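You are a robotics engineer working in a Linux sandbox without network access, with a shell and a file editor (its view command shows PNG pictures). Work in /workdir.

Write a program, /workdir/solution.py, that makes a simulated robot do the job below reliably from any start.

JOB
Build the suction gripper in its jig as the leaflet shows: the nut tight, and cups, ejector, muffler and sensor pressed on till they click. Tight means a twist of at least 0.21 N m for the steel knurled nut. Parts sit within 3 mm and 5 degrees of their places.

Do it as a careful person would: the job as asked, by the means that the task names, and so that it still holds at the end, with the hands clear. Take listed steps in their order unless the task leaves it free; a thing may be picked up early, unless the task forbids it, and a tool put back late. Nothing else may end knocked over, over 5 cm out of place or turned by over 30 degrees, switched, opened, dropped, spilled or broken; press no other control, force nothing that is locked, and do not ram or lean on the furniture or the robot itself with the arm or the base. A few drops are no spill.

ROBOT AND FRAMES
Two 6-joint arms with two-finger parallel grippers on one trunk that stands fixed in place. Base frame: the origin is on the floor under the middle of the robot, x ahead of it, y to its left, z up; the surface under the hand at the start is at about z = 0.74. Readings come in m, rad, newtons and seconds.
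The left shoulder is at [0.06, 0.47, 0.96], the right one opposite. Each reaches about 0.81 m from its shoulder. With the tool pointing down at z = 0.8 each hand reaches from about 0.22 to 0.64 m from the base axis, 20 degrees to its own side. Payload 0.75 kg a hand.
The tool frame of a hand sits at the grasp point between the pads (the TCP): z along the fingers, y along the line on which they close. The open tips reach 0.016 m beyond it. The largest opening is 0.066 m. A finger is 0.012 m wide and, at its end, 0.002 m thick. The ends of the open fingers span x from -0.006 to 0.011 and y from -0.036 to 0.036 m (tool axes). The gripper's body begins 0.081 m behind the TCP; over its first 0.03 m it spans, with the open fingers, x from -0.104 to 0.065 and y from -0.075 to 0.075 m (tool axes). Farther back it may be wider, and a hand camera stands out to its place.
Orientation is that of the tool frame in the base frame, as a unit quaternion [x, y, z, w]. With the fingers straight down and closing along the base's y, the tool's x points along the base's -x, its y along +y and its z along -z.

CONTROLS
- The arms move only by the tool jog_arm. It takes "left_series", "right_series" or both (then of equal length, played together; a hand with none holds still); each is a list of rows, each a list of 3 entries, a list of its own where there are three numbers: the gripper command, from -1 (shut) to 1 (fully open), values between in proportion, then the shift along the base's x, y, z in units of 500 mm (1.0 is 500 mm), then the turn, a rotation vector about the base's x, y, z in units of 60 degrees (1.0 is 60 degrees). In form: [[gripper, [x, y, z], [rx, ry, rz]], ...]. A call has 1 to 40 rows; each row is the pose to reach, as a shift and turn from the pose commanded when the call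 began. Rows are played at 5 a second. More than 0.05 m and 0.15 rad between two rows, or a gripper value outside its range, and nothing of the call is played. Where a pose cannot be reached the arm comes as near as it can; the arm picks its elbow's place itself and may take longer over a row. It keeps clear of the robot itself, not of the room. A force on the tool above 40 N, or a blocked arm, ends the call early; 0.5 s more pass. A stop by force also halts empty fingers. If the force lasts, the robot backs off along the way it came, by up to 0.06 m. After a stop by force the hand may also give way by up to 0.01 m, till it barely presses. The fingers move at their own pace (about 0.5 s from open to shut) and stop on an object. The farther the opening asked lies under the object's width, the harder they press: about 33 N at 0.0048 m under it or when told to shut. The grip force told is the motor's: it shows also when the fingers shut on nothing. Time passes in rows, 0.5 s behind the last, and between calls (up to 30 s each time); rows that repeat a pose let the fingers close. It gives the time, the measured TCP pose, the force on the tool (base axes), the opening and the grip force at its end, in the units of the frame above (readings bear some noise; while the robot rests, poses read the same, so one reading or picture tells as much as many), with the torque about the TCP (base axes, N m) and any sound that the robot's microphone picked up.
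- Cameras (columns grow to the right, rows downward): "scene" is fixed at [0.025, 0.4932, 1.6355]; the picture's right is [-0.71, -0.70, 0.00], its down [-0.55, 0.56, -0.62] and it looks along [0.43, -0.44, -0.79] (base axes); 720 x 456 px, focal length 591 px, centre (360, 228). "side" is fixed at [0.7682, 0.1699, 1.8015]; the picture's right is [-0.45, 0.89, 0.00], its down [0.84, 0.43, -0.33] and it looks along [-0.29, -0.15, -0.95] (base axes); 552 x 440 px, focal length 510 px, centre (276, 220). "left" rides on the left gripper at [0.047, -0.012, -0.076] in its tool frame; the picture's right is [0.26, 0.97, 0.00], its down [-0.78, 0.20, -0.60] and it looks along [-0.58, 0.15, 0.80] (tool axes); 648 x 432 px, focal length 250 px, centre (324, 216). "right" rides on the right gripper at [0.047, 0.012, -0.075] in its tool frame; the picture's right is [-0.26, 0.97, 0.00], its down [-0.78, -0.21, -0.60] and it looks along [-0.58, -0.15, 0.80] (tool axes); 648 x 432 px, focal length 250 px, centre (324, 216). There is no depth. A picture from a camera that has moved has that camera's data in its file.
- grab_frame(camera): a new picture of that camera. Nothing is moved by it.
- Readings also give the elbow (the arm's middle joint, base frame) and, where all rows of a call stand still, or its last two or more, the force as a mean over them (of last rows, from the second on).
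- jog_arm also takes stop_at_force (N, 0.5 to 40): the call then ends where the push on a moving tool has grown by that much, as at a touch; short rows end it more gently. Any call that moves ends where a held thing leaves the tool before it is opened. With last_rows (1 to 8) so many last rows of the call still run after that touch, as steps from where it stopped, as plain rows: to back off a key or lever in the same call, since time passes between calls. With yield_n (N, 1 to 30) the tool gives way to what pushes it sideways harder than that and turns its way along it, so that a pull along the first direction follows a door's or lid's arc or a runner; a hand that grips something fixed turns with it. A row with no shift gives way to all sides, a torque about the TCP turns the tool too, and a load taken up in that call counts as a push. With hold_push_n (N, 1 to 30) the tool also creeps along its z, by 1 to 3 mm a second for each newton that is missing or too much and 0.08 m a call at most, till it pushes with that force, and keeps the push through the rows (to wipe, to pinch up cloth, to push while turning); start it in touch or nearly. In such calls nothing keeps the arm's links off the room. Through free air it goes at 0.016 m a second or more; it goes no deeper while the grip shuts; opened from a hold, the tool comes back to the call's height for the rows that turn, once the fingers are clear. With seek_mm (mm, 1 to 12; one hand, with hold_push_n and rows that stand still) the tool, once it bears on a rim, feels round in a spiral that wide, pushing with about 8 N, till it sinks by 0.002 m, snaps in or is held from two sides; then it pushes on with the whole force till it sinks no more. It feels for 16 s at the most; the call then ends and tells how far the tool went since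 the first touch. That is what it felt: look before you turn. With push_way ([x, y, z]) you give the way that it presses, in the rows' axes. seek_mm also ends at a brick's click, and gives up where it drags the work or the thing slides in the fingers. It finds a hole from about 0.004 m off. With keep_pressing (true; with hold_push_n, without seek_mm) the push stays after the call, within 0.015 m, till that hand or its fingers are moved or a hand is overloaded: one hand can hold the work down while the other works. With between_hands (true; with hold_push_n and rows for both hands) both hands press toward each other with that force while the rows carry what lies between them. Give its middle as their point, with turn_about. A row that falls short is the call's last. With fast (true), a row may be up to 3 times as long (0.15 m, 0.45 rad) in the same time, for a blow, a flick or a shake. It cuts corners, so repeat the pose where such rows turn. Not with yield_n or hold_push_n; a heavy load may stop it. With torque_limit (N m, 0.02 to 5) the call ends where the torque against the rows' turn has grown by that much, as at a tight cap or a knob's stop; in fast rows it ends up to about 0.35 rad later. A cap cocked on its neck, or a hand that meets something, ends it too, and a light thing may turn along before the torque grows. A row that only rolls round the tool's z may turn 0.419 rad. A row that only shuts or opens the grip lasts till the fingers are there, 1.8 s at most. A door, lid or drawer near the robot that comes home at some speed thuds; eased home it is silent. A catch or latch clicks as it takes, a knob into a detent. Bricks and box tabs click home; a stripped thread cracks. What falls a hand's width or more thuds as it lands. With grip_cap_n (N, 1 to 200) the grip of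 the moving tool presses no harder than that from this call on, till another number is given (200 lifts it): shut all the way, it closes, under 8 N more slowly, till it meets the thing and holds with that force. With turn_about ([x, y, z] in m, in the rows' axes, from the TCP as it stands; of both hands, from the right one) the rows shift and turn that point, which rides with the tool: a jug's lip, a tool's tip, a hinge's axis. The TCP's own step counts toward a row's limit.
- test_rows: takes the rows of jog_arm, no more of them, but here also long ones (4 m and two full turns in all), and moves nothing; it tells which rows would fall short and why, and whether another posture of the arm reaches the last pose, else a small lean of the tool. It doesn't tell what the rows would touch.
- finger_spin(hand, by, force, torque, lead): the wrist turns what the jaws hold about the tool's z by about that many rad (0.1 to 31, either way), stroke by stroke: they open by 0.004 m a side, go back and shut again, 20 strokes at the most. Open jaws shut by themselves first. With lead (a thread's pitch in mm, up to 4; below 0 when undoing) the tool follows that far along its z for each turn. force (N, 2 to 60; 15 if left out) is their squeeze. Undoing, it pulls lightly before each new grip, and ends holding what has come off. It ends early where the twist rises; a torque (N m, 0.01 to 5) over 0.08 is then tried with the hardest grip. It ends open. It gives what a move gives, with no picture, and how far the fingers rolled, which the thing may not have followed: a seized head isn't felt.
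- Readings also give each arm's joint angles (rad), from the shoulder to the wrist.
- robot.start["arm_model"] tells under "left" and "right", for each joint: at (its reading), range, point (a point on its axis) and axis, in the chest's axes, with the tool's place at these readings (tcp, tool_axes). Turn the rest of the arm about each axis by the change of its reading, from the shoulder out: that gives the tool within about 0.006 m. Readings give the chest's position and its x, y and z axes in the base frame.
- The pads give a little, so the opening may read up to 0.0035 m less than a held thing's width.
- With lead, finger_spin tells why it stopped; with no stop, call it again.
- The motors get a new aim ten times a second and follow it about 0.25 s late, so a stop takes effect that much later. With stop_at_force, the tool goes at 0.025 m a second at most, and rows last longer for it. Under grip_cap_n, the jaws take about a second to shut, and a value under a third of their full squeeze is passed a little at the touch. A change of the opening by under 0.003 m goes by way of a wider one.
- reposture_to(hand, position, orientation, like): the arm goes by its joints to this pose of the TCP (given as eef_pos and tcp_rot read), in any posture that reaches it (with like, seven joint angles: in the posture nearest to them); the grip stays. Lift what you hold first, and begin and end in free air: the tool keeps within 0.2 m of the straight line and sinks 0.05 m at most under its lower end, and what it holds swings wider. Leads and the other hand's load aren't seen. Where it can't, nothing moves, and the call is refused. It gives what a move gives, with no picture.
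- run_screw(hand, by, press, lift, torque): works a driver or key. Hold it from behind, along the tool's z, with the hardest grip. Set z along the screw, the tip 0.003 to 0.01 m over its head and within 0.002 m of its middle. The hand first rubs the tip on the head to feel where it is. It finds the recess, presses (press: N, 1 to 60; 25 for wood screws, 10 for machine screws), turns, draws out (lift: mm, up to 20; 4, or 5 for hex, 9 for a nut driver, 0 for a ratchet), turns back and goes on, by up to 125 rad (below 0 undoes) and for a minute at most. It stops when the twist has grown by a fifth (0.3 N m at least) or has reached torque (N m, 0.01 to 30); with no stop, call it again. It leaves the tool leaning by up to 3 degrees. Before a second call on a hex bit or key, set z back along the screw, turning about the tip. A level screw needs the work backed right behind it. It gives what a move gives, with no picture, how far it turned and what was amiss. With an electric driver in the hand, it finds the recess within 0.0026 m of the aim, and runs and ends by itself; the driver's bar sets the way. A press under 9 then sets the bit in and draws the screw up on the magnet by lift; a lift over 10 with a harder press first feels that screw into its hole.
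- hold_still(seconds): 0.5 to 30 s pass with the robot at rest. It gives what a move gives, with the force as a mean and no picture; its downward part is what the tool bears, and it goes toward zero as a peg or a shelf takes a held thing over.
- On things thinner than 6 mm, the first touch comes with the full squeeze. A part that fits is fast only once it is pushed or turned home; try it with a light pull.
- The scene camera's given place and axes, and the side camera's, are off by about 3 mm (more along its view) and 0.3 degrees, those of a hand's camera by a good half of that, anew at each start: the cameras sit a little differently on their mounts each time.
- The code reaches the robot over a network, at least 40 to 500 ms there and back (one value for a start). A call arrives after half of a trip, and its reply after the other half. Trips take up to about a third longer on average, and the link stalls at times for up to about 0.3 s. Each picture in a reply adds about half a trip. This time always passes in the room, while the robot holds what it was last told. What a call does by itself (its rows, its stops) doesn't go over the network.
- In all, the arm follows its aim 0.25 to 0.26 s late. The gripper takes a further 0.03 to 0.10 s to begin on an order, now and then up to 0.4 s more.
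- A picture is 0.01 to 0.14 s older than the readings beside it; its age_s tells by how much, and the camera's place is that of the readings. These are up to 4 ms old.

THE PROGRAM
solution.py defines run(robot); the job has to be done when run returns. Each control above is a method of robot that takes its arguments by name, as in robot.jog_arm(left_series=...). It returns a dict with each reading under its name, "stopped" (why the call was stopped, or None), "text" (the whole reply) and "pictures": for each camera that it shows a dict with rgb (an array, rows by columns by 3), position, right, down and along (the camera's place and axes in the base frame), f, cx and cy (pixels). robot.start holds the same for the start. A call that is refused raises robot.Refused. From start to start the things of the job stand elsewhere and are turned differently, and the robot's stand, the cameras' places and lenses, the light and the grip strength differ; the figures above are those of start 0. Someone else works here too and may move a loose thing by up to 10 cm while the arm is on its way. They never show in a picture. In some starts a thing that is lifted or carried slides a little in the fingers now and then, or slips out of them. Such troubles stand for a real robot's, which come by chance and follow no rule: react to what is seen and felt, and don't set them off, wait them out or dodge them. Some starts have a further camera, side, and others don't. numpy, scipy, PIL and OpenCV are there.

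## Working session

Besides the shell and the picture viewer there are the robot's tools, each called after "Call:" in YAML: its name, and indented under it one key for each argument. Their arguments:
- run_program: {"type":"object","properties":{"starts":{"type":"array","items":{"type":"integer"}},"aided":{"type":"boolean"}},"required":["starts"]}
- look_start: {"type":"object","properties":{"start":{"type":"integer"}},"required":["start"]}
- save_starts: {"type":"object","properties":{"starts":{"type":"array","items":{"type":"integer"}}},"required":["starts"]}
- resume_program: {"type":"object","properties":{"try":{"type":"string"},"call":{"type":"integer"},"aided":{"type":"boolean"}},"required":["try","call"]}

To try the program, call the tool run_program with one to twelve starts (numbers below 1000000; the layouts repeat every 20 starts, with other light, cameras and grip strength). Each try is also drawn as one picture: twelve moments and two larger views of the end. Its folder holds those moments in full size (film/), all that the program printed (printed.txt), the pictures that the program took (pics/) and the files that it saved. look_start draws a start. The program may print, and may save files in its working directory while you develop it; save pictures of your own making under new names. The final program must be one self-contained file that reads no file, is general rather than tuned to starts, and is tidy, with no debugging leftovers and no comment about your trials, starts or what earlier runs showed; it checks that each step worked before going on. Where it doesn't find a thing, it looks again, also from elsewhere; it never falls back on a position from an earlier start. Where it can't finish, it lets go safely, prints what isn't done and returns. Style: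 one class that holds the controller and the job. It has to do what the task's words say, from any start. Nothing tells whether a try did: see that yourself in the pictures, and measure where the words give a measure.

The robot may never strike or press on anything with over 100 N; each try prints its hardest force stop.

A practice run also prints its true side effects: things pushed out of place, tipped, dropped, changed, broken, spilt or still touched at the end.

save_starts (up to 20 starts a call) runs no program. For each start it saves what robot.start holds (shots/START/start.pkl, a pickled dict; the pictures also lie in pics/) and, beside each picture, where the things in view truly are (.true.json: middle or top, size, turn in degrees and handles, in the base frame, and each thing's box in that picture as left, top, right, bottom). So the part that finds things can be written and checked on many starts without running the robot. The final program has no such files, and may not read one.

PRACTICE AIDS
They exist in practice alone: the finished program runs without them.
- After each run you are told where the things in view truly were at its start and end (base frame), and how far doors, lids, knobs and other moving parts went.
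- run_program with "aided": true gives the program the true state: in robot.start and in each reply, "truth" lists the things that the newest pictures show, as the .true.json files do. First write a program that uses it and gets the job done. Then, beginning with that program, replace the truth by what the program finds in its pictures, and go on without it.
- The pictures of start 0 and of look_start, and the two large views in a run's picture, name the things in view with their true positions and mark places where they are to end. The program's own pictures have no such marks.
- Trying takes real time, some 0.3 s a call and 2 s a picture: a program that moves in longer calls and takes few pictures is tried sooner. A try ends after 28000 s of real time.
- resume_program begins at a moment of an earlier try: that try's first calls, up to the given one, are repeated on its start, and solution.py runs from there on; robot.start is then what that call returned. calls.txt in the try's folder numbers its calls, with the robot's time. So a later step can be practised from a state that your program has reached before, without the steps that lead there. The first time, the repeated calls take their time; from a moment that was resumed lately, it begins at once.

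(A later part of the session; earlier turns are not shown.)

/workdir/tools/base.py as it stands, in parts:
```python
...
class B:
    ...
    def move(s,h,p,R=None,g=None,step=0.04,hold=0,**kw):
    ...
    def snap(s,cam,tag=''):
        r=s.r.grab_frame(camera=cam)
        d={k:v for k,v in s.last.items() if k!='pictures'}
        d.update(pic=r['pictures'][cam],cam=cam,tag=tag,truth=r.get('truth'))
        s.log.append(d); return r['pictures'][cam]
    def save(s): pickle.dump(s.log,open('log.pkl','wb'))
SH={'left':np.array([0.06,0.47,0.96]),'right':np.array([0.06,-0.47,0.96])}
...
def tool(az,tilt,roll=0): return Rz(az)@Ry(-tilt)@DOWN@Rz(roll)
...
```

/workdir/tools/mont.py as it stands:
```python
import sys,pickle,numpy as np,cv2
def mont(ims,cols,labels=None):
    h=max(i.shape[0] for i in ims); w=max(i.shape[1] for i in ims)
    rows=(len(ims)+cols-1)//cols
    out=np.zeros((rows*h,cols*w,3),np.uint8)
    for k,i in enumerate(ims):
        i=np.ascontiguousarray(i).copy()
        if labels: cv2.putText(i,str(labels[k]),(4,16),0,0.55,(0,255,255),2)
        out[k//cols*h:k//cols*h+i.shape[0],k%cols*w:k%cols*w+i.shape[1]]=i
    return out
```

Call:
run_program:
  starts: [0]
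  aided: true

```text
start 0: the program ran to its end; ended at 183 s after 162 calls; force stops 0; side effects: none; picture: runs/005_start0/film.png
truly, at the start (base frame, m): round tool flange middle [0.415, -0.173, 0.767], turned -69.0 degrees; orange gripper frame middle [0.606, -0.197, 0.761], turned -93.0 degrees; steel cup stem middle [0.594, 0.439, 0.779], turned -90.0 degrees; red spring sleeve middle [0.534, 0.439, 0.758], turned -90.0 degrees; steel cup stem middle [0.595, 0.384, 0.779], turned -90.0 degrees; red spring sleeve middle [0.535, 0.384, 0.758], turned -90.0 degrees; steel cup stem middle [0.595, 0.329, 0.779], turned -90.0 degrees; red spring sleeve middle [0.535, 0.329, 0.758], turned -90.0 degrees; steel cup stem middle [0.596, 0.274, 0.779], turned -90.0 degrees; red spring sleeve middle [0.536, 0.274, 0.758], turned -90.0 degrees; blue suction cup middle [0.474, 0.438, 0.764], turned -90.0 degrees; blue suction cup middle [0.475, 0.383, 0.764], turned -90.0 degrees; blue suction cup middle [0.475, 0.328, 0.764], turned -90.0 degrees; blue suction cup middle [0.476, 0.273, 0.764], turned -90.0 degrees; steel knurled nut middle [0.403, -0.247, 0.747], turned -90.0 degrees; black vacuum ejector middle [0.464, -0.295, 0.752], turned -112.0 degrees
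truly, at the end (base frame, m): round tool flange middle [0.415, -0.173, 0.767], turned -69.0 degrees; orange gripper frame middle [0.606, -0.197, 0.761], turned -93.0 degrees; steel cup stem middle [0.559, 0.439, 0.766], turned -89.0 degrees; red spring sleeve middle [0.523, 0.439, 0.758], turned -87.0 degrees; steel cup stem middle [0.585, 0.385, 0.779], turned -87.0 degrees; red spring sleeve middle [0.526, 0.383, 0.758], turned -87.0 degrees; steel cup stem middle [0.588, 0.33, 0.779], turned -87.0 degrees; red spring sleeve middle [0.528, 0.328, 0.758], turned -87.0 degrees; steel cup stem middle [0.59, 0.275, 0.779], turned -87.0 degrees; red spring sleeve middle [0.531, 0.273, 0.758], turned -87.0 degrees; blue suction cup middle [0.463, 0.435, 0.764], turned -87.0 degrees; blue suction cup middle [0.466, 0.38, 0.764], turned -87.0 degrees; blue suction cup middle [0.478, 0.344, 0.762], turned -58.0 degrees; blue suction cup middle [0.471, 0.27, 0.764], turned -87.0 degrees; steel knurled nut middle [0.403, -0.247, 0.747], turned -90.0 degrees; black vacuum ejector middle [0.463, -0.294, 0.752], turned -113.0 degrees
 mm [ 0.3 -0.1  5.2] rot [-0.81  0.03 -0.04] None F [4.9, -1.7, 4.8] []
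left cmd [0.536 0.274 0.815] err mm [ -4.7   2.7 -13. ] rot [ 0.31  1.73 -0.04] None F [15.3, -5.6, -4.8] []
left cmd [0.536 0.274 0.815] err mm [-5.2  0.4  0.5] rot [-0.74  1.11 -0.17] None F [-14.5, 2.8, 2.4] []
left cmd [0.536 0.274 0.87 ] err mm [ -7.5   0.8 -18.6] rot [-0.32  2.96 -0.13] None F [-3.9, 0.6, -6.1] []
left cmd [0.476 0.273 0.87 ] err mm [-4.1  3.2 -7.3] rot [-0.18  0.96 -0.17] None F [-8.8, 4.5, -3.7] []
left cmd [0.476 0.273 0.81 ] err mm [1.1 0.3 7.2] rot [-0.76 -0.33 -0.04] None F [3.9, -2.1, 6.0] []
left cmd [0.476 0.273 0.81 ] err mm [-3.3  2.4 -8. ] rot [ 0.16  1.17 -0.28] None F [11.9, -5.5, -6.6] []
left cmd [0.476 0.273 0.81 ] err mm [-5.2  0.6  2.3] rot [-0.79  0.98 -0.32] None F [-13.3, 3.1, 1.5] []
left cmd [0.44  0.273 0.79 ] err mm [ 3.9 -0.6  0.6] rot [ 1.29  2.76 -9.89] None F [10.8, -4.5, -6.2] []
left cmd [0.44  0.273 0.87 ] err mm [  3.7   1.2 -78.2] rot [ 1.29  2.69 -9.15] None F [11.0, -3.4, -7.6] []
left cmd [0.58 0.42 0.87] err mm [ -0.5  -3.  -72.2] rot [ 1.23  0.96 -8.91] None F [-16.3, -2.9, 2.8] []
left cmd [0.58  0.42  0.835] err mm [ -1.   -2.9 -68.7] rot [ 1.03  1.18 -9.24] None F [-16.3, -2.5, 5.4] []
left cmd [0.35 0.3  1.  ] err mm [  5.1   1.3 -76.5] rot [-4.7   2.29 -7.91] None F [7.3, -3.4, -4.0] []
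left cmd [0.35 0.3  1.  ] err mm [  4.2   1.4 -76.2] rot [-4.59  2.52 -7.68] None F [7.6, -2.1, -4.1] []
left cmd [0.35 0.3  1.  ] err mm [  3.9   1.5 -76. ] rot [-4.59  2.64 -7.68] None F [5.6, -2.0, -4.5] []
left cmd [0.35 0.3  1.  ] err mm [  3.3   1.5 -75.9] rot [-4.47  2.75 -7.8 ] None F [4.7, -2.1, -3.7] []
left cmd [0.35 0.3  1.  ] err mm [  3.    1.6 -75.6] rot [-4.47  2.75 -7.8 ] None F [1.7, 0.3, -4.9] []
left cmd [0.35 0.3  1.  ] err mm [  3.1   1.5 -75.4] rot [-4.47  2.75 -7.8 ] None F [2.6, -0.1, -3.6] []
left cmd [0.35 0.3  1.  ] err mm [  3.    1.5 -75. ] rot [-4.47  2.75 -7.8 ] None F [1.7, -0.5, -3.8] []
left cmd [0.35 0.3  1.  ] err mm [  3.    1.4 -74.7] rot [-4.47  2.75 -7.8 ] None F [2.3, -1.6, -3.4] []
left cmd [0.35 0.3  1.  ] err mm [  3.1   1.3 -74.5] rot [-4.59  2.64 -7.8 ] None F [2.5, -1.4, -3.4] []
left cmd [0.35 0.3  1.  ] err mm [  3.1   1.1 -74.5] rot [-4.59  2.64 -7.8 ] None F [3.9, -1.1, -1.7] []
left cmd [0.35 0.3  1.  ] err mm [  3.1   1.  -74.3] rot [-4.59  2.64 -7.8 ] None F [3.2, -1.4, -2.8] []
left cmd [0.35 0.3  1.  ] err mm [  3.1   0.9 -74.2] rot [-4.59  2.64 -7.8 ] None F [3.9, -0.5, -1.9] []
```

```bash
cd /workdir; cut -c1-120 runs/005_start0/printed.txt | head -92; python3 -c "
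import sys; sys.path.insert(0,'tools')
from mont import *
L=pickle.load(open('runs/005_start0/log.pkl','rb'))
print([(i,l['tag']) for i,l in enumerate(L)])
print(L[-13]['text'][-500:]);print(L[-14]['text'][-500:])
ims=[L[i]['pic']['rgb'][::-1,::-1,::-1][60:400,150:500] for i in range(2,22)]
cv2.imwrite('v/a.png',mont(ims,4,range(2,22)))
"
```

```text
left cmd [0.3  0.45 1.  ] err mm [ 3.1 -3.6  1.9] rot [-0.46  0.12 -0.23] None F [10.8, -1.8, 2.8] []
right cmd [ 0.3 -0.4  1. ] err mm [0.4 1.4 5.2] rot [0.69 0.69 0.11] None F [10.3, 4.4, 4.3] []
right cmd [ 0.415 -0.173  0.825] err mm [-4.  -4.1  3.6] rot [ 0.43  0.38 -0.24] None F [-10.4, -9.1, 1.9] []
right cmd [ 0.415 -0.173  0.815] err mm [-4.3 -6.7 -9.2] rot [-0.64  1.53  0.23] None F [10.3, 9.1, -6.3] []
right cmd [ 0.415 -0.173  0.815] err mm [-6.1 -4.3  3.2] rot [0.52 1.37 0.31] None F [-9.4, -4.2, 0.9] []
right cmd [ 0.415 -0.173  0.825] err mm [-3.1 -5.   4.7] rot [-0.65 -0.76  0.49] None F [-9.3, -12.3, 1.6] []
right cmd [ 0.415 -0.173  0.87 ] err mm [ -5.8  -7.4 -15.8] rot [-2.27  0.62  0.23] None F [-0.9, -0.6, -7.6] []
right cmd [ 0.403 -0.247  0.87 ] err mm [-2.6 -1.4 -6.5] rot [ 0.16  0.82 -0.24] None F [11.0, 8.1, -5.4] []
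right cmd [ 0.403 -0.247  0.79 ] err mm [-1.8 -2.   8.5] rot [ 1.06 -0.25 -0.02] None F [2.5, 1.6, 5.2] []
right cmd [ 0.403 -0.247  0.78 ] err mm [-4.4 -6.  -4.5] rot [-0.22  1.1   0.09] None F [9.7, 5.6, -6.5] []
right cmd [ 0.403 -0.247  0.78 ] err mm [-4.6 -2.4  6.9] rot [0.57 1.1  0.32] None F [-10.2, -2.4, 3.9] []
right cmd [ 0.403 -0.247  0.79 ] err mm [-3.4 -4.8  6.5] rot [-0.28 -0.81  0.44] None F [-8.0, -9.1, 2.2] []
right cmd [ 0.403 -0.247  0.87 ] err mm [ -4.9  -6.5 -10.5] rot [-1.57  0.56  0.47] None F [-1.1, -0.6, -7.7] []
right cmd [ 0.464 -0.295  0.87 ] err mm [-4.5 -1.9  6.2] rot [ 1.05 -0.14 -0.13] None F [-13.3, -6.3, -0.9] []
right cmd [ 0.464 -0.295  0.795] err mm [-1.2 -1.6  8.5] rot [ 1.17 -0.24 -0.02] None F [2.2, 1.2, 5.4] []
right cmd [ 0.464 -0.295  0.785] err mm [-6.8 -6.1 -7.3] rot [0.06 1.48 0.27] None F [11.6, 4.5, -8.1] []
right cmd [ 0.464 -0.295  0.785] err mm [-5.1 -0.9  5.9] rot [0.63 1.45 0.24] None F [-11.8, -2.3, 2.7] []
right cmd [ 0.464 -0.295  0.795] err mm [-3.4 -4.9  6. ] rot [-0.04 -0.52  0.58] None F [-10.5, -8.0, 2.6] []
right cmd [ 0.464 -0.295  0.87 ] err mm [ -5.7  -6.2 -11.7] rot [-1.16  1.12  0.34] None F [0.1, -1.0, -8.2] []
right cmd [ 0.467 -0.403  0.87 ] err mm [-5.1 -0.9  3.4] rot [ 1.01  0.32 -0.24] None F [-11.6, -2.1, -1.4] []
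right cmd [ 0.467 -0.403  0.795] err mm [-1.9 -1.8  9.2] rot [ 1.16 -0.13 -0.02] None F [2.4, 0.3, 5.0] []
right cmd [ 0.467 -0.403  0.785] err mm [-7.3 -2.3 -5. ] rot [0.63 1.87 0.76] None F [10.9, 3.9, -6.6] []
right cmd [ 0.467 -0.403  0.785] err mm [-5.2 -1.1  6.8] rot [1.05 1.44 0.33] None F [-11.5, 1.7, 3.4] []
right cmd [ 0.467 -0.403  0.795] err mm [-4.6 -3.3  6.6] rot [ 0.25 -0.81  0.39] None F [-9.2, -5.1, 3.3] []
right cmd [ 0.467 -0.403  0.87 ] err mm [-7.6 -4.6 -8.9] rot [-0.63  0.87  0.33] None F [-0.9, -1.1, -7.5] []
right cmd [ 0.657 -0.383  0.87 ] err mm [-5.  -0.4  1.8] rot [ 1.01  0.34 -0.08] None F [-23.1, -2.4, -2.0] []
right cmd [ 0.657 -0.383  0.815] err mm [-1.5  0.3  5.8] rot [ 1.15  0.   -0.08] None F [4.6, 0.5, 4.0] []
right cmd [ 0.657 -0.383  0.805] err mm [ -8.3  -0.4 -21.1] rot [0.68 2.82 0.67] None F [21.4, 3.5, -6.7] []
right cmd [ 0.657 -0.383  0.805] err mm [-5.  -0.5  2. ] rot [0.84 1.7  0.47] None F [-22.9, 0.0, 1.1] []
right cmd [ 0.657 -0.383  0.815] err mm [-5.  -3.2  1.5] rot [ 0.21 -0.25  0.62] None F [-23.3, -6.4, 1.2] []
right cmd [ 0.657 -0.383  0.87 ] err mm [ -8.   -4.5 -28.4] rot [-0.57  2.13  0.37] None F [0.0, 0.5, -7.2] []
right cmd [ 0.57 -0.29  0.87] err mm [ -4.   -5.1 -15. ] rot [ 0.09  1.99 -0.28] None F [17.0, 5.8, -3.1] []
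right cmd [ 0.57 -0.29  0.81] err mm [-1.9 -2.8  7.5] rot [0.97 0.08 0.31] None F [2.8, 1.6, 5.4] []
right cmd [ 0.57 -0.29  0.87] err mm [ -5.9  -4.9 -20.1] rot [0.09 2.44 0.2 ] None F [-2.6, 0.0, -7.5] []
right cmd [ 0.61 -0.25  0.87] err mm [-2.  -6.   2.3] rot [0.64 0.06 0.03] None F [-17.4, -7.4, -0.8] []
right cmd [ 0.61 -0.25  0.81] err mm [-1.6 -4.6  8.1] rot [ 0.99 -0.03  0.09] None F [3.5, 0.8, 5.2] []
right cmd [ 0.61 -0.25  0.87] err mm [ -8.6  -8.1 -24.2] rot [-0.11  2.54 -0.26] None F [-2.0, -1.1, -7.6] []
right cmd [ 0.6  -0.15  0.87] err mm [-7.1 -7.2 -9.5] rot [0.27 1.72 0.31] None F [-7.9, -6.7, 0.0] []
right cmd [ 0.6  -0.15  0.81] err mm [-1.8 -3.2  6.2] rot [0.96 0.29 0.52] None F [3.9, 2.3, 5.2] []
right cmd [ 0.6  -0.15  0.87] err mm [ -6.2  -6.5 -27.6] rot [-0.59  2.64  0.27] None F [0.8, -0.3, -7.4] []
right cmd [ 0.55 -0.2   0.87] err mm [ -6.7  -3.5 -20.8] rot [-0.11  2.19  0.2 ] None F [12.2, 7.6, -4.6] []
right cmd [ 0.55 -0.2   0.86] err mm [ -6.8  -3.6 -12.2] rot [0.27 2.02 0.21] None F [16.1, 10.1, -1.0] []
right cmd [ 0.6  -0.25  0.82] err mm [-5.2 -0.8  1.6] rot [0.43 1.79 0.26] None F [-21.1, -4.8, 2.1] []
right cmd [ 0.6  -0.25  0.87] err mm [ -9.9  -1.8 -24.1] rot [0.13 4.27 0.47] None F [-2.1, 0.4, -7.2] []
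right cmd [ 0.5  -0.06  0.87] err mm [-4.3 -5.1  2.9] rot [0.65 0.82 0.6 ] None F [-16.8, -16.4, -0.4] []
right cmd [ 0.5  -0.06  0.8 ] err mm [-2.8 -3.9  6.2] rot [0.87 0.67 0.13] None F [4.2, 2.9, 5.4] []
right cmd [ 0.5  -0.06  0.87] err mm [ -6.1  -6.3 -25.8] rot [-0.97  2.69  0.15] None F [0.1, 0.1, -7.6] []
right cmd [ 0.57 -0.06  0.87] err mm [ -7.4  -5.9 -11.3] rot [-0.48  2.23  0.21] None F [4.3, 4.0, -0.1] []
right cmd [ 0.57 -0.06  0.8 ] err mm [-3.8 -3.9  7.1] rot [0.71 0.65 0.24] None F [3.0, 3.3, 4.6] []
right cmd [ 0.57 -0.06  0.87] err mm [ -8.2  -7.  -28.7] rot [-1.06  3.    0.4 ] None F [-0.4, -1.4, -6.5] []
right cmd [0.535 0.03  0.87 ] err mm [-3.6 -7.  -0.9] rot [-0.03  1.68  0.59] None F [-15.6, -14.9, 0.4] []
right cmd [0.535 0.03  0.8  ] err mm [-0.9 -3.9  3.9] rot [0.79 0.73 0.48] None F [4.7, 3.6, 4.3] []
right cmd [0.5  0.   0.88] err mm [ -2.6  -5.7 -25.6] rot [-0.79  2.17  0.23] None F [18.1, 17.9, -4.1] []
right cmd [0.42 0.   0.85] err mm [ -2.8  -6.9 -19.3] rot [-1.01  0.95  0.56] None F [11.3, 15.7, -5.4] []
right cmd [0.42 0.   0.87] err mm [ -5.2 -10.3 -25.2] rot [-1.7   1.25  0.32] None F [-0.3, -1.3, -7.4] []
right cmd [ 0.45 -0.05  0.87] err mm [-6.1 -4.2 -5.5] rot [-0.13  1.73 -0.21] None F [-10.0, -8.9, -3.0] []
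right cmd [ 0.45 -0.05  0.9 ] err mm [ -6.4  -3.8 -17.7] rot [-0.88  2.74  0.19] None F [-1.1, -1.1, -5.9] []
right cmd [ 0.3 -0.4  1. ] err mm [1.3 3.3 3. ] rot [0.92 0.23 0.46] None F [9.9, 3.4, 2.3] []
left cmd [0.485 0.12  0.8  ] err mm [-2.9  5.3 -1. ] rot [-0.31  0.48  0.12] None F [-16.6, 14.4, 1.6] []
left cmd [0.485 0.12  0.8  ] err mm [ -5.3   4.3 -16.3] rot [ 0.57  1.81 -0.18] None F [12.9, -11.1, -5.5] []
left cmd [0.485 0.12  0.87 ] err mm [ -6.    5.2 -22. ] rot [ 0.73  2.11 -0.41] None F [-2.5, 2.7, -6.6] []
left cmd [0.585 0.12  0.87 ] err mm [-7.3  0.6 -3.7] rot [-0.37  0.75 -0.55] None F [-18.2, 11.5, -0.6] []
left cmd [0.585 0.12  0.8  ] err mm [-2.2 -1.7  1.1] rot [-0.64  0.34 -0.47] None F [3.0, -2.9, 4.3] []
left cmd [0.585 0.12  0.87 ] err mm [ -8.7   2.8 -31.5] rot [ 0.82  2.59 -0.54] None F [-3.8, 2.1, -7.3] []
left cmd [0.535 0.03  0.87 ] err mm [-3.2  3.4 -4.8] rot [-0.18  0.82 -0.05] None F [-19.2, 16.1, -0.3] []
left cmd [0.535 0.03  0.8  ] err mm [-1.2  0.6  2.4] rot [-0.5   0.57 -0.21] None F [5.8, -5.5, 5.3] []
left cmd [0.5  0.05 0.88] err mm [ -1.1   1.3 -20.8] rot [ 0.72  1.49 -0.27] None F [15.2, -13.3, -3.0] []
left cmd [0.44 0.05 0.85] err mm [ -1.3   3.7 -16.7] rot [ 1.08  0.83 -0.29] None F [12.4, -15.0, -3.5] []
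left cmd [0.44 0.05 0.87] err mm [ -3.6   6.8 -24.8] rot [ 1.79  1.24 -0.08] None F [-0.9, 3.3, -6.5] []
left cmd [0.46 0.1  0.87] err mm [ -4.9   2.9 -15.7] rot [ 0.78  2.3  -0.16] None F [-6.9, 5.2, -5.0] []
left cmd [0.46 0.1  0.9 ] err mm [ -5.1   3.6 -21.1] rot [ 1.18  2.86 -0.29] None F [-3.0, 2.8, -7.2] []
left cmd [0.596 0.274 0.835] err mm [-3.6  1.1 -0.5] rot [-0.6   0.57 -0.28] None F [-25.4, 9.1, -0.4] []
left cmd [0.596 0.274 0.835] err mm [ -4.7   1.9 -17.9] rot [ 0.03  1.89 -0.24] None F [16.8, -6.4, -5.7] []
left cmd [0.596 0.274 0.835] err mm [-5.1 -0.2 -0.6] rot [-0.61  1.43 -0.33] None F [-18.1, 3.0, 0.3] []
left cmd [0.596 0.274 0.87 ] err mm [ -9.2   0.4 -25. ] rot [-0.25  3.56 -0.51] None F [-3.7, 0.7, -7.0] []
left cmd [0.536 0.274 0.87 ] err mm [ -5.1   2.3 -12.8] rot [-0.31  1.57 -0.15] None F [-8.2, 3.2, -5.0] []
left cmd [0.536 0.274 0.815] err mm [ 0.3 -0.1  5.2] rot [-0.81  0.03 -0.04] None F [4.9, -1.7, 4.8] []
left cmd [0.536 0.274 0.815] err mm [ -4.7   2.7 -13. ] rot [ 0.31  1.73 -0.04] None F [15.3, -5.6, -4.8] []
left cmd [0.536 0.274 0.815] err mm [-5.2  0.4  0.5] rot [-0.74  1.11 -0.17] None F [-14.5, 2.8, 2.4] []
left cmd [0.536 0.274 0.87 ] err mm [ -7.5   0.8 -18.6] rot [-0.32  2.96 -0.13] None F [-3.9, 0.6, -6.1] []
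left cmd [0.476 0.273 0.87 ] err mm [-4.1  3.2 -7.3] rot [-0.18  0.96 -0.17] None F [-8.8, 4.5, -3.7] []
left cmd [0.476 0.273 0.81 ] err mm [1.1 0.3 7.2] rot [-0.76 -0.33 -0.04] None F [3.9, -2.1, 6.0] []
left cmd [0.476 0.273 0.81 ] err mm [-3.3  2.4 -8. ] rot [ 0.16  1.17 -0.28] None F [11.9, -5.5, -6.6] []
left cmd [0.476 0.273 0.81 ] err mm [-5.2  0.6  2.3] rot [-0.79  0.98 -0.32] None F [-13.3, 3.1, 1.5] []
left cmd [0.44  0.273 0.79 ] err mm [ 3.9 -0.6  0.6] rot [ 1.29  2.76 -9.89] None F [10.8, -4.5, -6.2] []
left cmd [0.44  0.273 0.87 ] err mm [  3.7   1.2 -78.2] rot [ 1.29  2.69 -9.15] None F [11.0, -3.4, -7.6] []
left cmd [0.58 0.42 0.87] err mm [ -0.5  -3.  -72.2] rot [ 1.23  0.96 -8.91] None F [-16.3, -2.9, 2.8] []
left cmd [0.58  0.42  0.835] err mm [ -1.   -2.9 -68.7] rot [ 1.03  1.18 -9.24] None F [-16.3, -2.5, 5.4] []
left cmd [0.35 0.3  1.  ] err mm [  5.1   1.3 -76.5] rot [-4.7   2.29 -7.91] None F [7.3, -3.4, -4.0] []
left cmd [0.35 0.3  1.  ] err mm [  4.2   1.4 -76.2] rot [-4.59  2.52 -7.68] None F [7.6, -2.1, -4.1] []
left cmd [0.35 0.3  1.  ] err mm [  3.9   1.5 -76. ] rot [-4.59  2.64 -7.68] None F [5.6, -2.0, -4.5] []
left cmd [0.35 0.3  1.  ] err mm [  3.3   1.5 -75.9] rot [-4.47  2.75 -7.8 ] None F [4.7, -2.1, -3.7] []
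[(0, ''), (1, ''), (2, 'flange'), (3, 'flange'), (4, 'flange'), (5, 'flange'), (6, 'nut'), (7, 'nut'), (8, 'nut'), (9, 'nut'), (10, 'ejector'), (11, 'ejector'), (12, 'ejector'), (13, 'ejector'), (14, 'sensor'), (15, 'sensor'), (16, 'sensor'), (17, 'sensor'), (18, 'muffler'), (19, 'muffler'), (20, 'muffler'), (21, 'muffler'), (22, 'frame'), (23, 'frame'), (24, 'frame'), (25, 'frame'), (26, 'frame'), (27, 'jig'), (28, 'jig'), (29, 'jig'), (30, 'jig'), (31, 'jig'), (32, 'jig'), (33, 'jig'), (34, 'jig'), (35, 'jig'), (36, 'jig'), (37, 'jig'), (38, 'jig'), (39, 'jig'), (40, 'stem'), (41, 'stem'), (42, 'stem'), (43, 'sleeve'), (44, 'sleeve'), (45, 'sleeve'), (46, 'cup'), (47, 'cup'), (48, 'cup'), (49, 'cup'), (50, 'stem'), (51, 'fing'), (52, 'fing'), (53, 'fing'), (54, 'fing'), (55, 'fing'), (56, 'fing'), (57, 'fing'), (58, 'fing'), (59, 'fing'), (60, 'fing'), (61, 'fing')]
re; short by 0.007 m and 0.157 rad)
right_eef_pos: [0.2973, -0.3998, 1.0045]
right_tcp_rot: [-0.001, 1.0, 0.007, -0.002]
right_force: [2.4, 0.3, -0.5]
right_moment: [0.06, -0.02, 0.01]
right_opening: 0.0659
right_grasp_force: 0.1
right_joint angles: [0.276, -0.349, 0.0, 2.115, 0.016, 1.377, 0.269]
right_elbow: [0.0159, -0.4851, 1.262]
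left joints allow a turn about the tool's z of: [1.396, -5.76]
chest position: [0.0, -0.0001, 0.96]
chest axes: [[1.0, 0.0, 0.0], [0.0, 1.0, 0.0], [0.0, 0.0, 1.0]]
ht_eef_pos: [0.2973, -0.3998, 1.0044]
right_tcp_rot: [-0.001, 1.0, 0.007, -0.003]
right_force: [2.9, 0.3, -0.5]
right_mean force: [2.57, 0.75, -0.43]
right_moment: [0.01, -0.02, 0.01]
right_opening: 0.0659
right_grasp_force: 0.1
right_joint angles: [0.276, -0.349, 0.0, 2.115, 0.016, 1.377, 0.269]
right_elbow: [0.0159, -0.4851, 1.262]
left joints allow a turn about the tool's z of: [1.571, -4.363]
chest position: [0.0, -0.0001, 0.96]
chest axes: [[1.0, 0.0, 0.0], [0.0, 1.0, 0.0], [0.0, 0.0, 1.0]]
```

View /workdir/v/a.png

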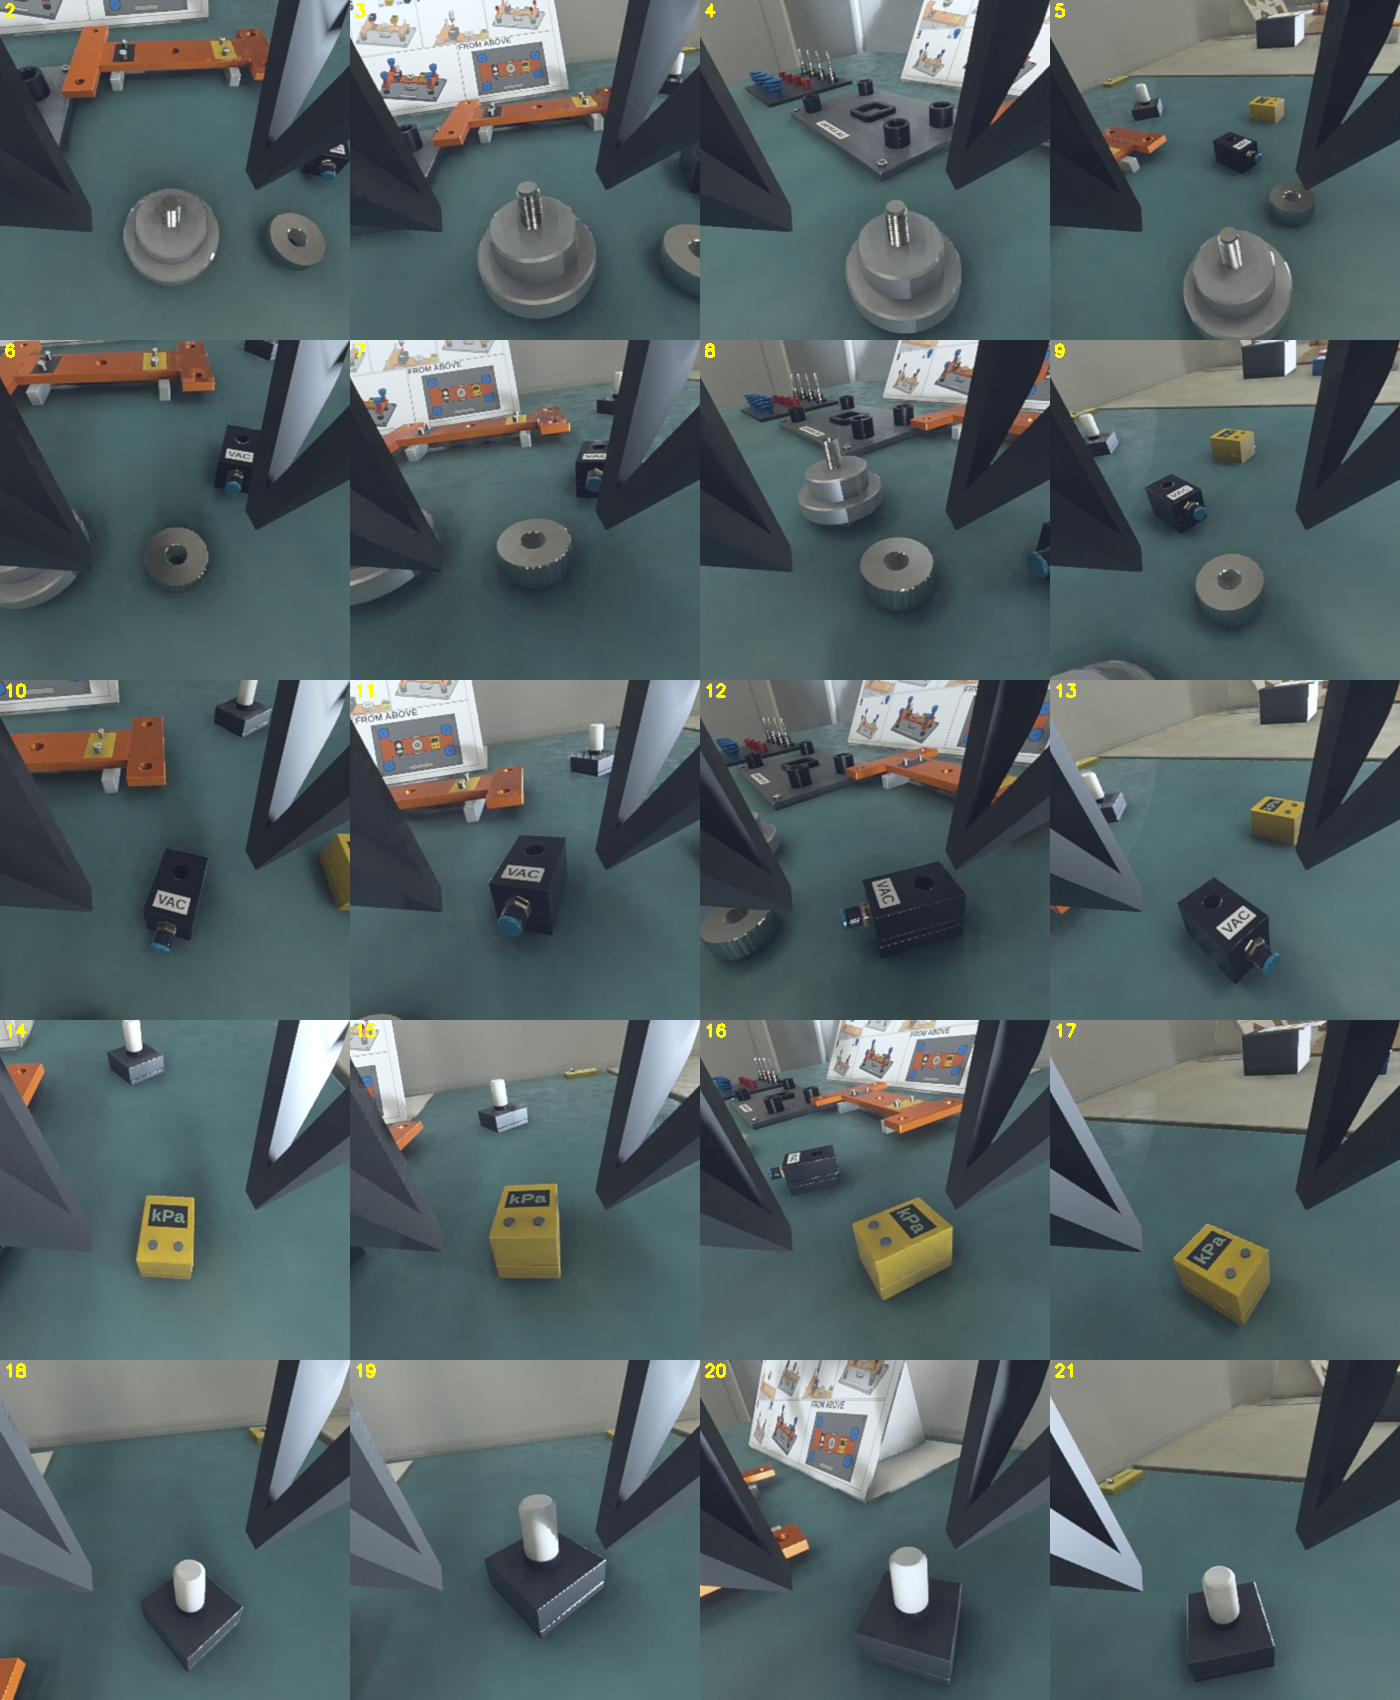

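```bash
cd /workdir; python3 -c "
import sys; sys.path.insert(0,'tools')
from mont import *
L=pickle.load(open('runs/005_start0/log.pkl','rb'))
for i in (48,49,50):
    print([l for l in L[i]['text'].split('\n') if 'left' in l and ('joint' in l or 'row' in l)])
ims=[L[i]['pic']['rgb'][::-1,::-1,::-1][20:400,60:590] for i in (22,24,26,28,29,30,35,36,37)]
cv2.imwrite('v/a.png',mont(ims,3,(22,24,26,28,29,30,35,36,37)))
ims=[cv2.resize(L[i]['pic']['rgb'][::-1,::-1,::-1][130:400,200:460],None,fx=2,fy=2,interpolation=cv2.INTER_CUBIC) for i in (40,41,44,47,49,61)]
cv2.imwrite('v/b.png',mont(ims,3,(40,41,44,47,49,61)))
"
```

```text
['left_joint angles: [0.288, 0.464, 0.0, 1.878, 0.637, 0.644, -1.421]', "left joints allow a turn about the tool's z of: [1.571, -4.363]"]
['left_joint angles: [0.459, 0.387, 0.0, 2.199, 1.564, 0.033, -1.618]', "left hand out of reach, approached as far as the arm can: row 7 (row 7: the arm can't take that pose from this posture; short by 0.007 m and 0.157 rad)", "left joints allow a turn about the tool's z of: [1.396, -5.76]"]
['left_joint angles: [-0.112, 0.909, 0.0, 1.243, 0.646, 1.162, -1.981]', "left joints allow a turn about the tool's z of: [1.047, -5.061]"]
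```

View /workdir/v/a.png

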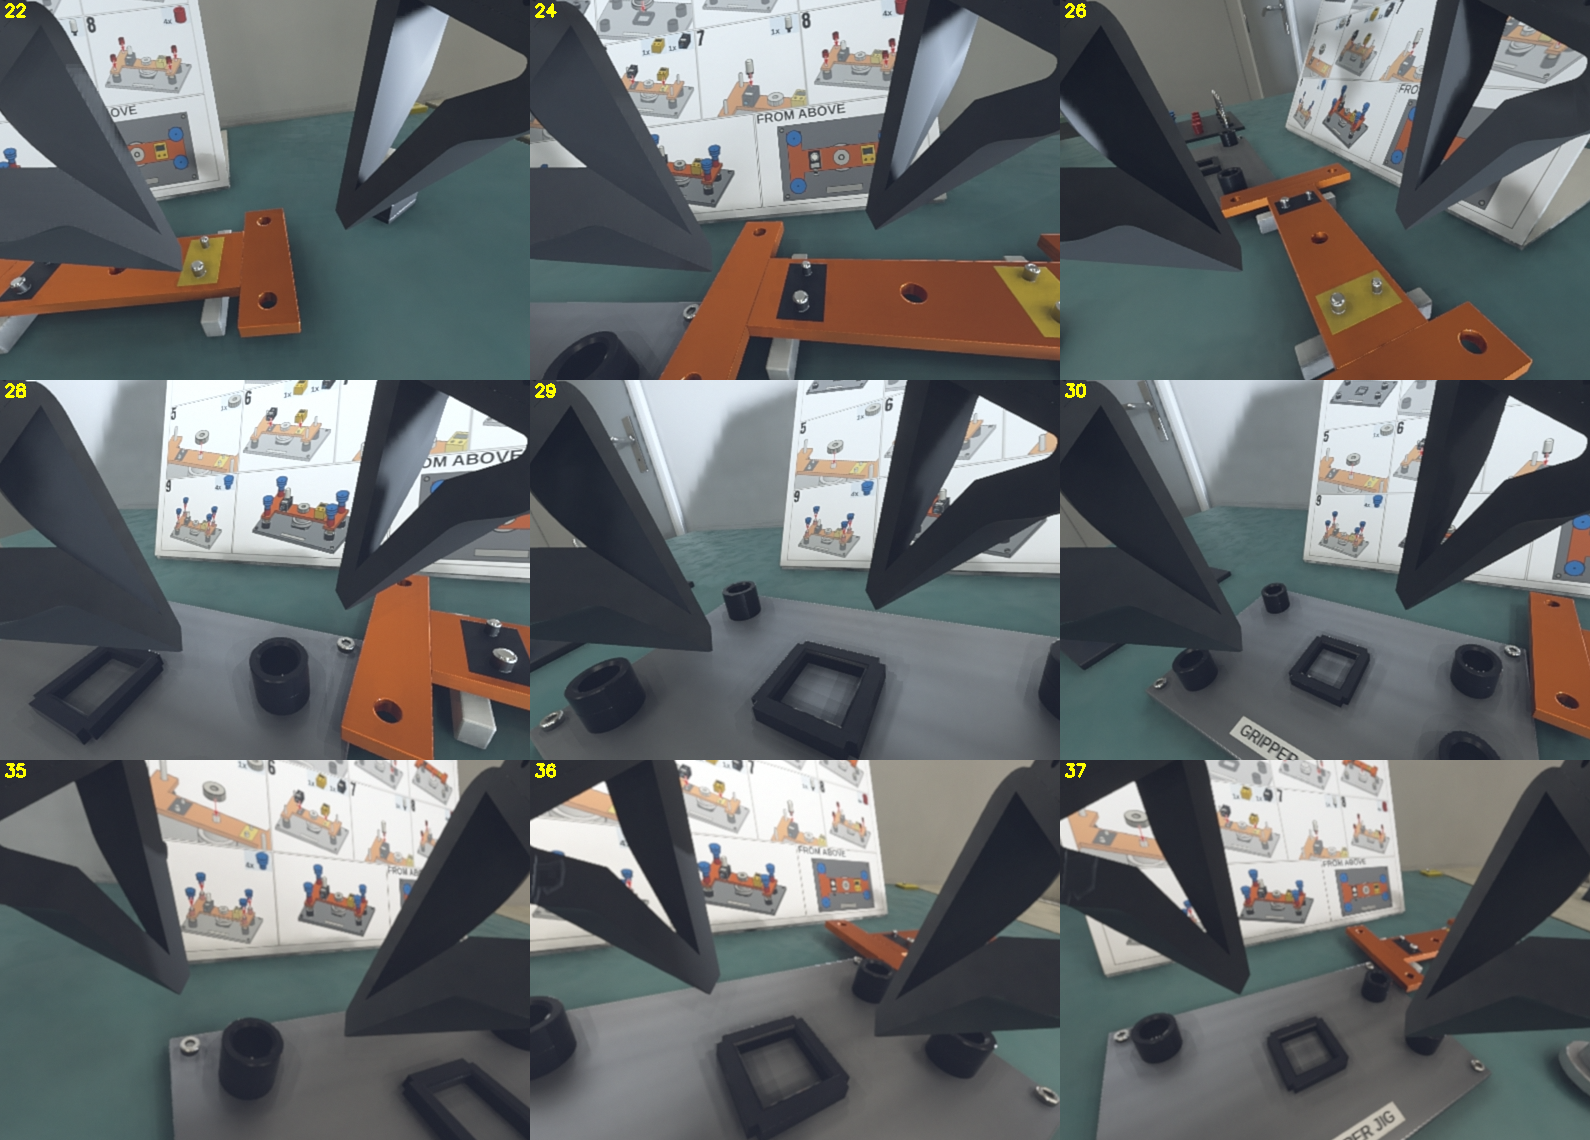

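View /workdir/v/b.png

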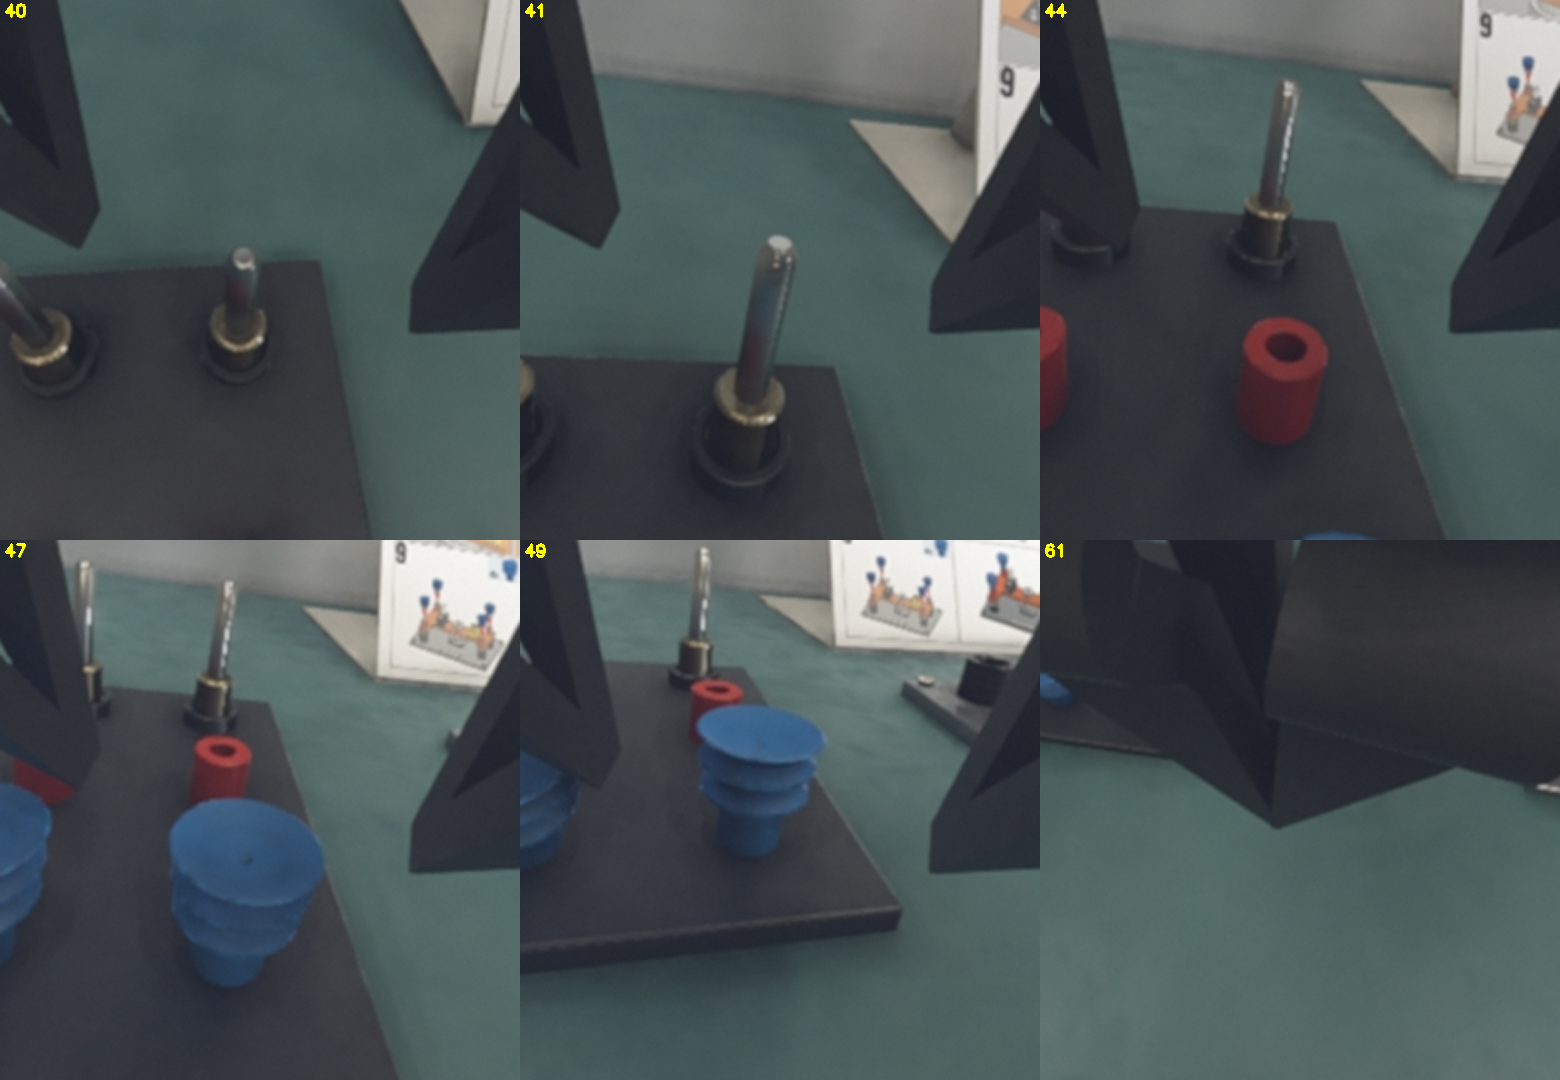

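```bash
cd /workdir
cat > tools/kin.py <<'E'
import numpy as np
from scipy.spatial.transform import Rotation as Rot
def rx(a): c,s=np.cos(a),np.sin(a); return np.array([[1,0,0],[0,c,-s],[0,s,c]])
def ry(a): c,s=np.cos(a),np.sin(a); return np.array([[c,0,s],[0,1,0],[-s,0,c]])
def rz(a): c,s=np.cos(a),np.sin(a); return np.array([[c,-s,0],[s,c,0],[0,0,1]])
R0=np.array([[0,0,1.],[0,1,0],[-1,0,0]])
UP=np.array([0.05955,0,0.3]); FORE=0.3; HAND=0.1998
SHO={'left':np.array([0.06,0.47,0.96]),'right':np.array([0.06,-0.47,0.96])}
SG={'left':np.array([-1,1,1,-1,1,-1.]),'right':np.ones(6)}
def joints(h,r): return np.array(r[h+'_joint angles'])[[0,1,3,4,5,6]]*SG[h]
def fk(h,q):
    A=rz(q[0])@ry(q[1]); B=A@ry(q[2]-np.pi/2); R=B@rx(q[3])@ry(q[4])@rx(q[5])@R0
    return SHO[h]+A@UP+B[:,0]*FORE+R[:,2]*HAND,R
def ik(h,p,R):
    w=p-HAND*R[:,2]-SHO[h]; a=np.arctan2(w[1],w[0]); r=np.hypot(w[0],w[1]); d=np.linalg.norm(w); L=np.linalg.norm(UP); e=np.arctan2(UP[0],UP[2])
    bend=np.arccos(np.clip((d*d-L*L-FORE**2)/(2*L*FORE),-1,1))
    q2=np.arctan2(r,w[2])-np.arctan2(FORE*np.sin(bend),L+FORE*np.cos(bend))-e; q3=bend+e
    M=(rz(a)@ry(q2+q3-np.pi/2)).T@R@R0.T
    q5=np.arccos(np.clip(M[0,0],-1,1))
    return np.array([a,q2,q3,np.arctan2(M[1,0],-M[2,0]),q5,np.arctan2(M[0,1],M[0,2])])
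E
python3 -c "
import sys; sys.path.insert(0,'tools')
from kin import *
import pickle
L=pickle.load(open('runs/005_start0/log.pkl','rb'))
for l in L[2:50:4]:
    h=l['cam']; q=joints(h,l); p,R=fk(h,q); P=np.array(l[h+'_eef_pos']);Q=Rot.from_quat(l[h+'_tcp_rot']).as_matrix()
    c=l['pic'];C=np.array([c['right'],c['down'],c['along']]).T
    print(h,((p-P)*1e3).round(1),np.degrees(Rot.from_matrix(R@Q.T).as_rotvec()).round(2),((ik(h,P,Q)-q)*1e3).round(1),(Q.T@(c['position']-P)*1e3).round(1),np.degrees(Rot.from_matrix(Q.T@C).as_rotvec()).round(2))
"
cat > exp1.py <<'E'
def run(robot):
    b=B(robot); rec=[]
    b.move('left',[0.30,0.45,1.0]); b.move('right',[0.30,-0.40,1.0])
    def jm(h,q,tag,pic=False,n=1,hold=0):
        p0,Ra=b.cmd[h]; q0=ik(h,p0,Ra); rows=[]
        for i in range(1,n+1):
            p,R=fk(h,q0+(q-q0)*i/n)
            rows.append([1.,list((p-p0)/0.5),list(Rot.from_matrix(R@Ra.T).as_rotvec()/(np.pi/3))])
        b.last=robot.jog_arm(**{h+'_series':rows+[rows[-1]]*hold}); b.cmd[h]=[p,R]
        if 'short' in b.last['text']: print(b.last['text'])
        rec.append((h,tag,q.copy(),{k:v for k,v in b.last.items() if k not in('pictures','truth')}))
        if pic: b.snap(h,tag)
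    for h,p,az in(('right',[0.46,-0.03,0.88],45),('left',[0.47,0.08,0.88],-42)):
        b.move(h,p,tool(az,20),hold=3)
        q0=ik(h,*b.cmd[h]); sg=np.array([1,1,-1,1,-1,1.])
        for k,a in enumerate(list(range(0,61,4))+list(range(56,-61,-4))+list(range(-56,1,4))):
            jm(h,q0+sg*a*1e-3,'ramp',pic=k%3==0)
        jm(h,q0+sg*0.08,'step',n=2)
        for t in(0.5,0.5,1,1,2,4,8):
            b.last=robot.hold_still(seconds=t); rec.append((h,'creep',q0+sg*0.08,{k:v for k,v in b.last.items() if k not in('pictures','truth')}))
        jm(h,q0,'step',n=2)
        for t in(0.5,0.5,1,1,2,4,8):
            b.last=robot.hold_still(seconds=t); rec.append((h,'creep',q0,{k:v for k,v in b.last.items() if k not in('pictures','truth')}))
        b.move(h,[0.3,0.42*np.sign(SH[h][1]),1.0],tool(0,0))
    b.save(); pickle.dump(rec,open('rec.pkl','wb'))
E
cat tools/base.py tools/kin.py exp1.py > solution.py
```

```text
right [-0.4  0.1 -0.2] [0.05 0.11 0.13] [ 0.  -0.2 -0.5 -2.2 -0.3  3.5] [ 46.2  12.8 -74.6] [-25.73 -33.36 100.81]
right [-0.6  0.1 -0.2] [-0.04  0.11  0.1 ] [-0.7 -0.3 -0.3 -0.7 -1.4  1.4] [ 46.1  12.9 -74.3] [-25.67 -33.39 100.87]
right [ 0.1 -0.1 -0.1] [0.01 0.07 0.02] [ 0.7 -0.9  1.1 -0.8 -1.4  1.5] [ 46.2  12.7 -74.8] [-25.73 -33.41 100.87]
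right [-0.2 -0.1 -0.5] [-0.04  0.14  0.03] [-0.  -1.7  0.8  0.5 -1.7  0. ] [ 46.   12.6 -74.3] [-25.66 -33.41 100.84]
right [-0.1 -0.3  0.2] [-0.01  0.07  0.01] [ 0.6 -0.2  1.2 -0.2 -2.3  0.7] [ 46.4  12.8 -74.1] [-25.72 -33.38 100.86]
right [-0.2 -0.3 -0.1] [-0.04  0.03  0.09] [ 0.5  0.3 -0.9 -0.6 -0.1  2.5] [ 46.7  12.6 -74.2] [-25.75 -33.43 100.83]
right [-0.2  0.  -0.4] [-0.1   0.09  0.09] [-0.5 -1.2  1.7  1.9 -2.3 -0.7] [ 47.2  11.5 -74.5] [-25.66 -33.37 100.81]
right [-0.1 -0.  -0.4] [0.01 0.05 0.04] [ 0.2 -0.5 -0.2 -1.2  0.2  1.2] [ 46.6  12.  -74.1] [-25.73 -33.45 100.82]
left [-0.3  0.2 -0.5] [0.04 0.08 0.04] [ 0.  -0.6 -0.2  0.2 -0.7  0.7] [ 47.5 -12.5 -75.1] [-31.21 -24.03  72.41]
left [-0.5 -0.5  0.5] [-0.03  0.03 -0.15] [ 0.9  0.8  0.2  1.3 -0.6 -2.4] [ 47.4 -12.4 -74.9] [-31.16 -24.05  72.51]
left [ 0.2 -0.2  0. ] [ 0.02 -0.04  0.01] [ 0.4 -0.4  0.8 -0.5  0.5  0.7] [ 47.4 -12.6 -74.6] [-31.13 -24.03  72.5 ]
left [ 0.3  0.4 -0.4] [ 0.09  0.03 -0.04] [-0.5 -1.8  1.5 -1.5 -0.9 -0.4] [ 47.1 -12.5 -74.6] [-31.18 -23.98  72.51]
```

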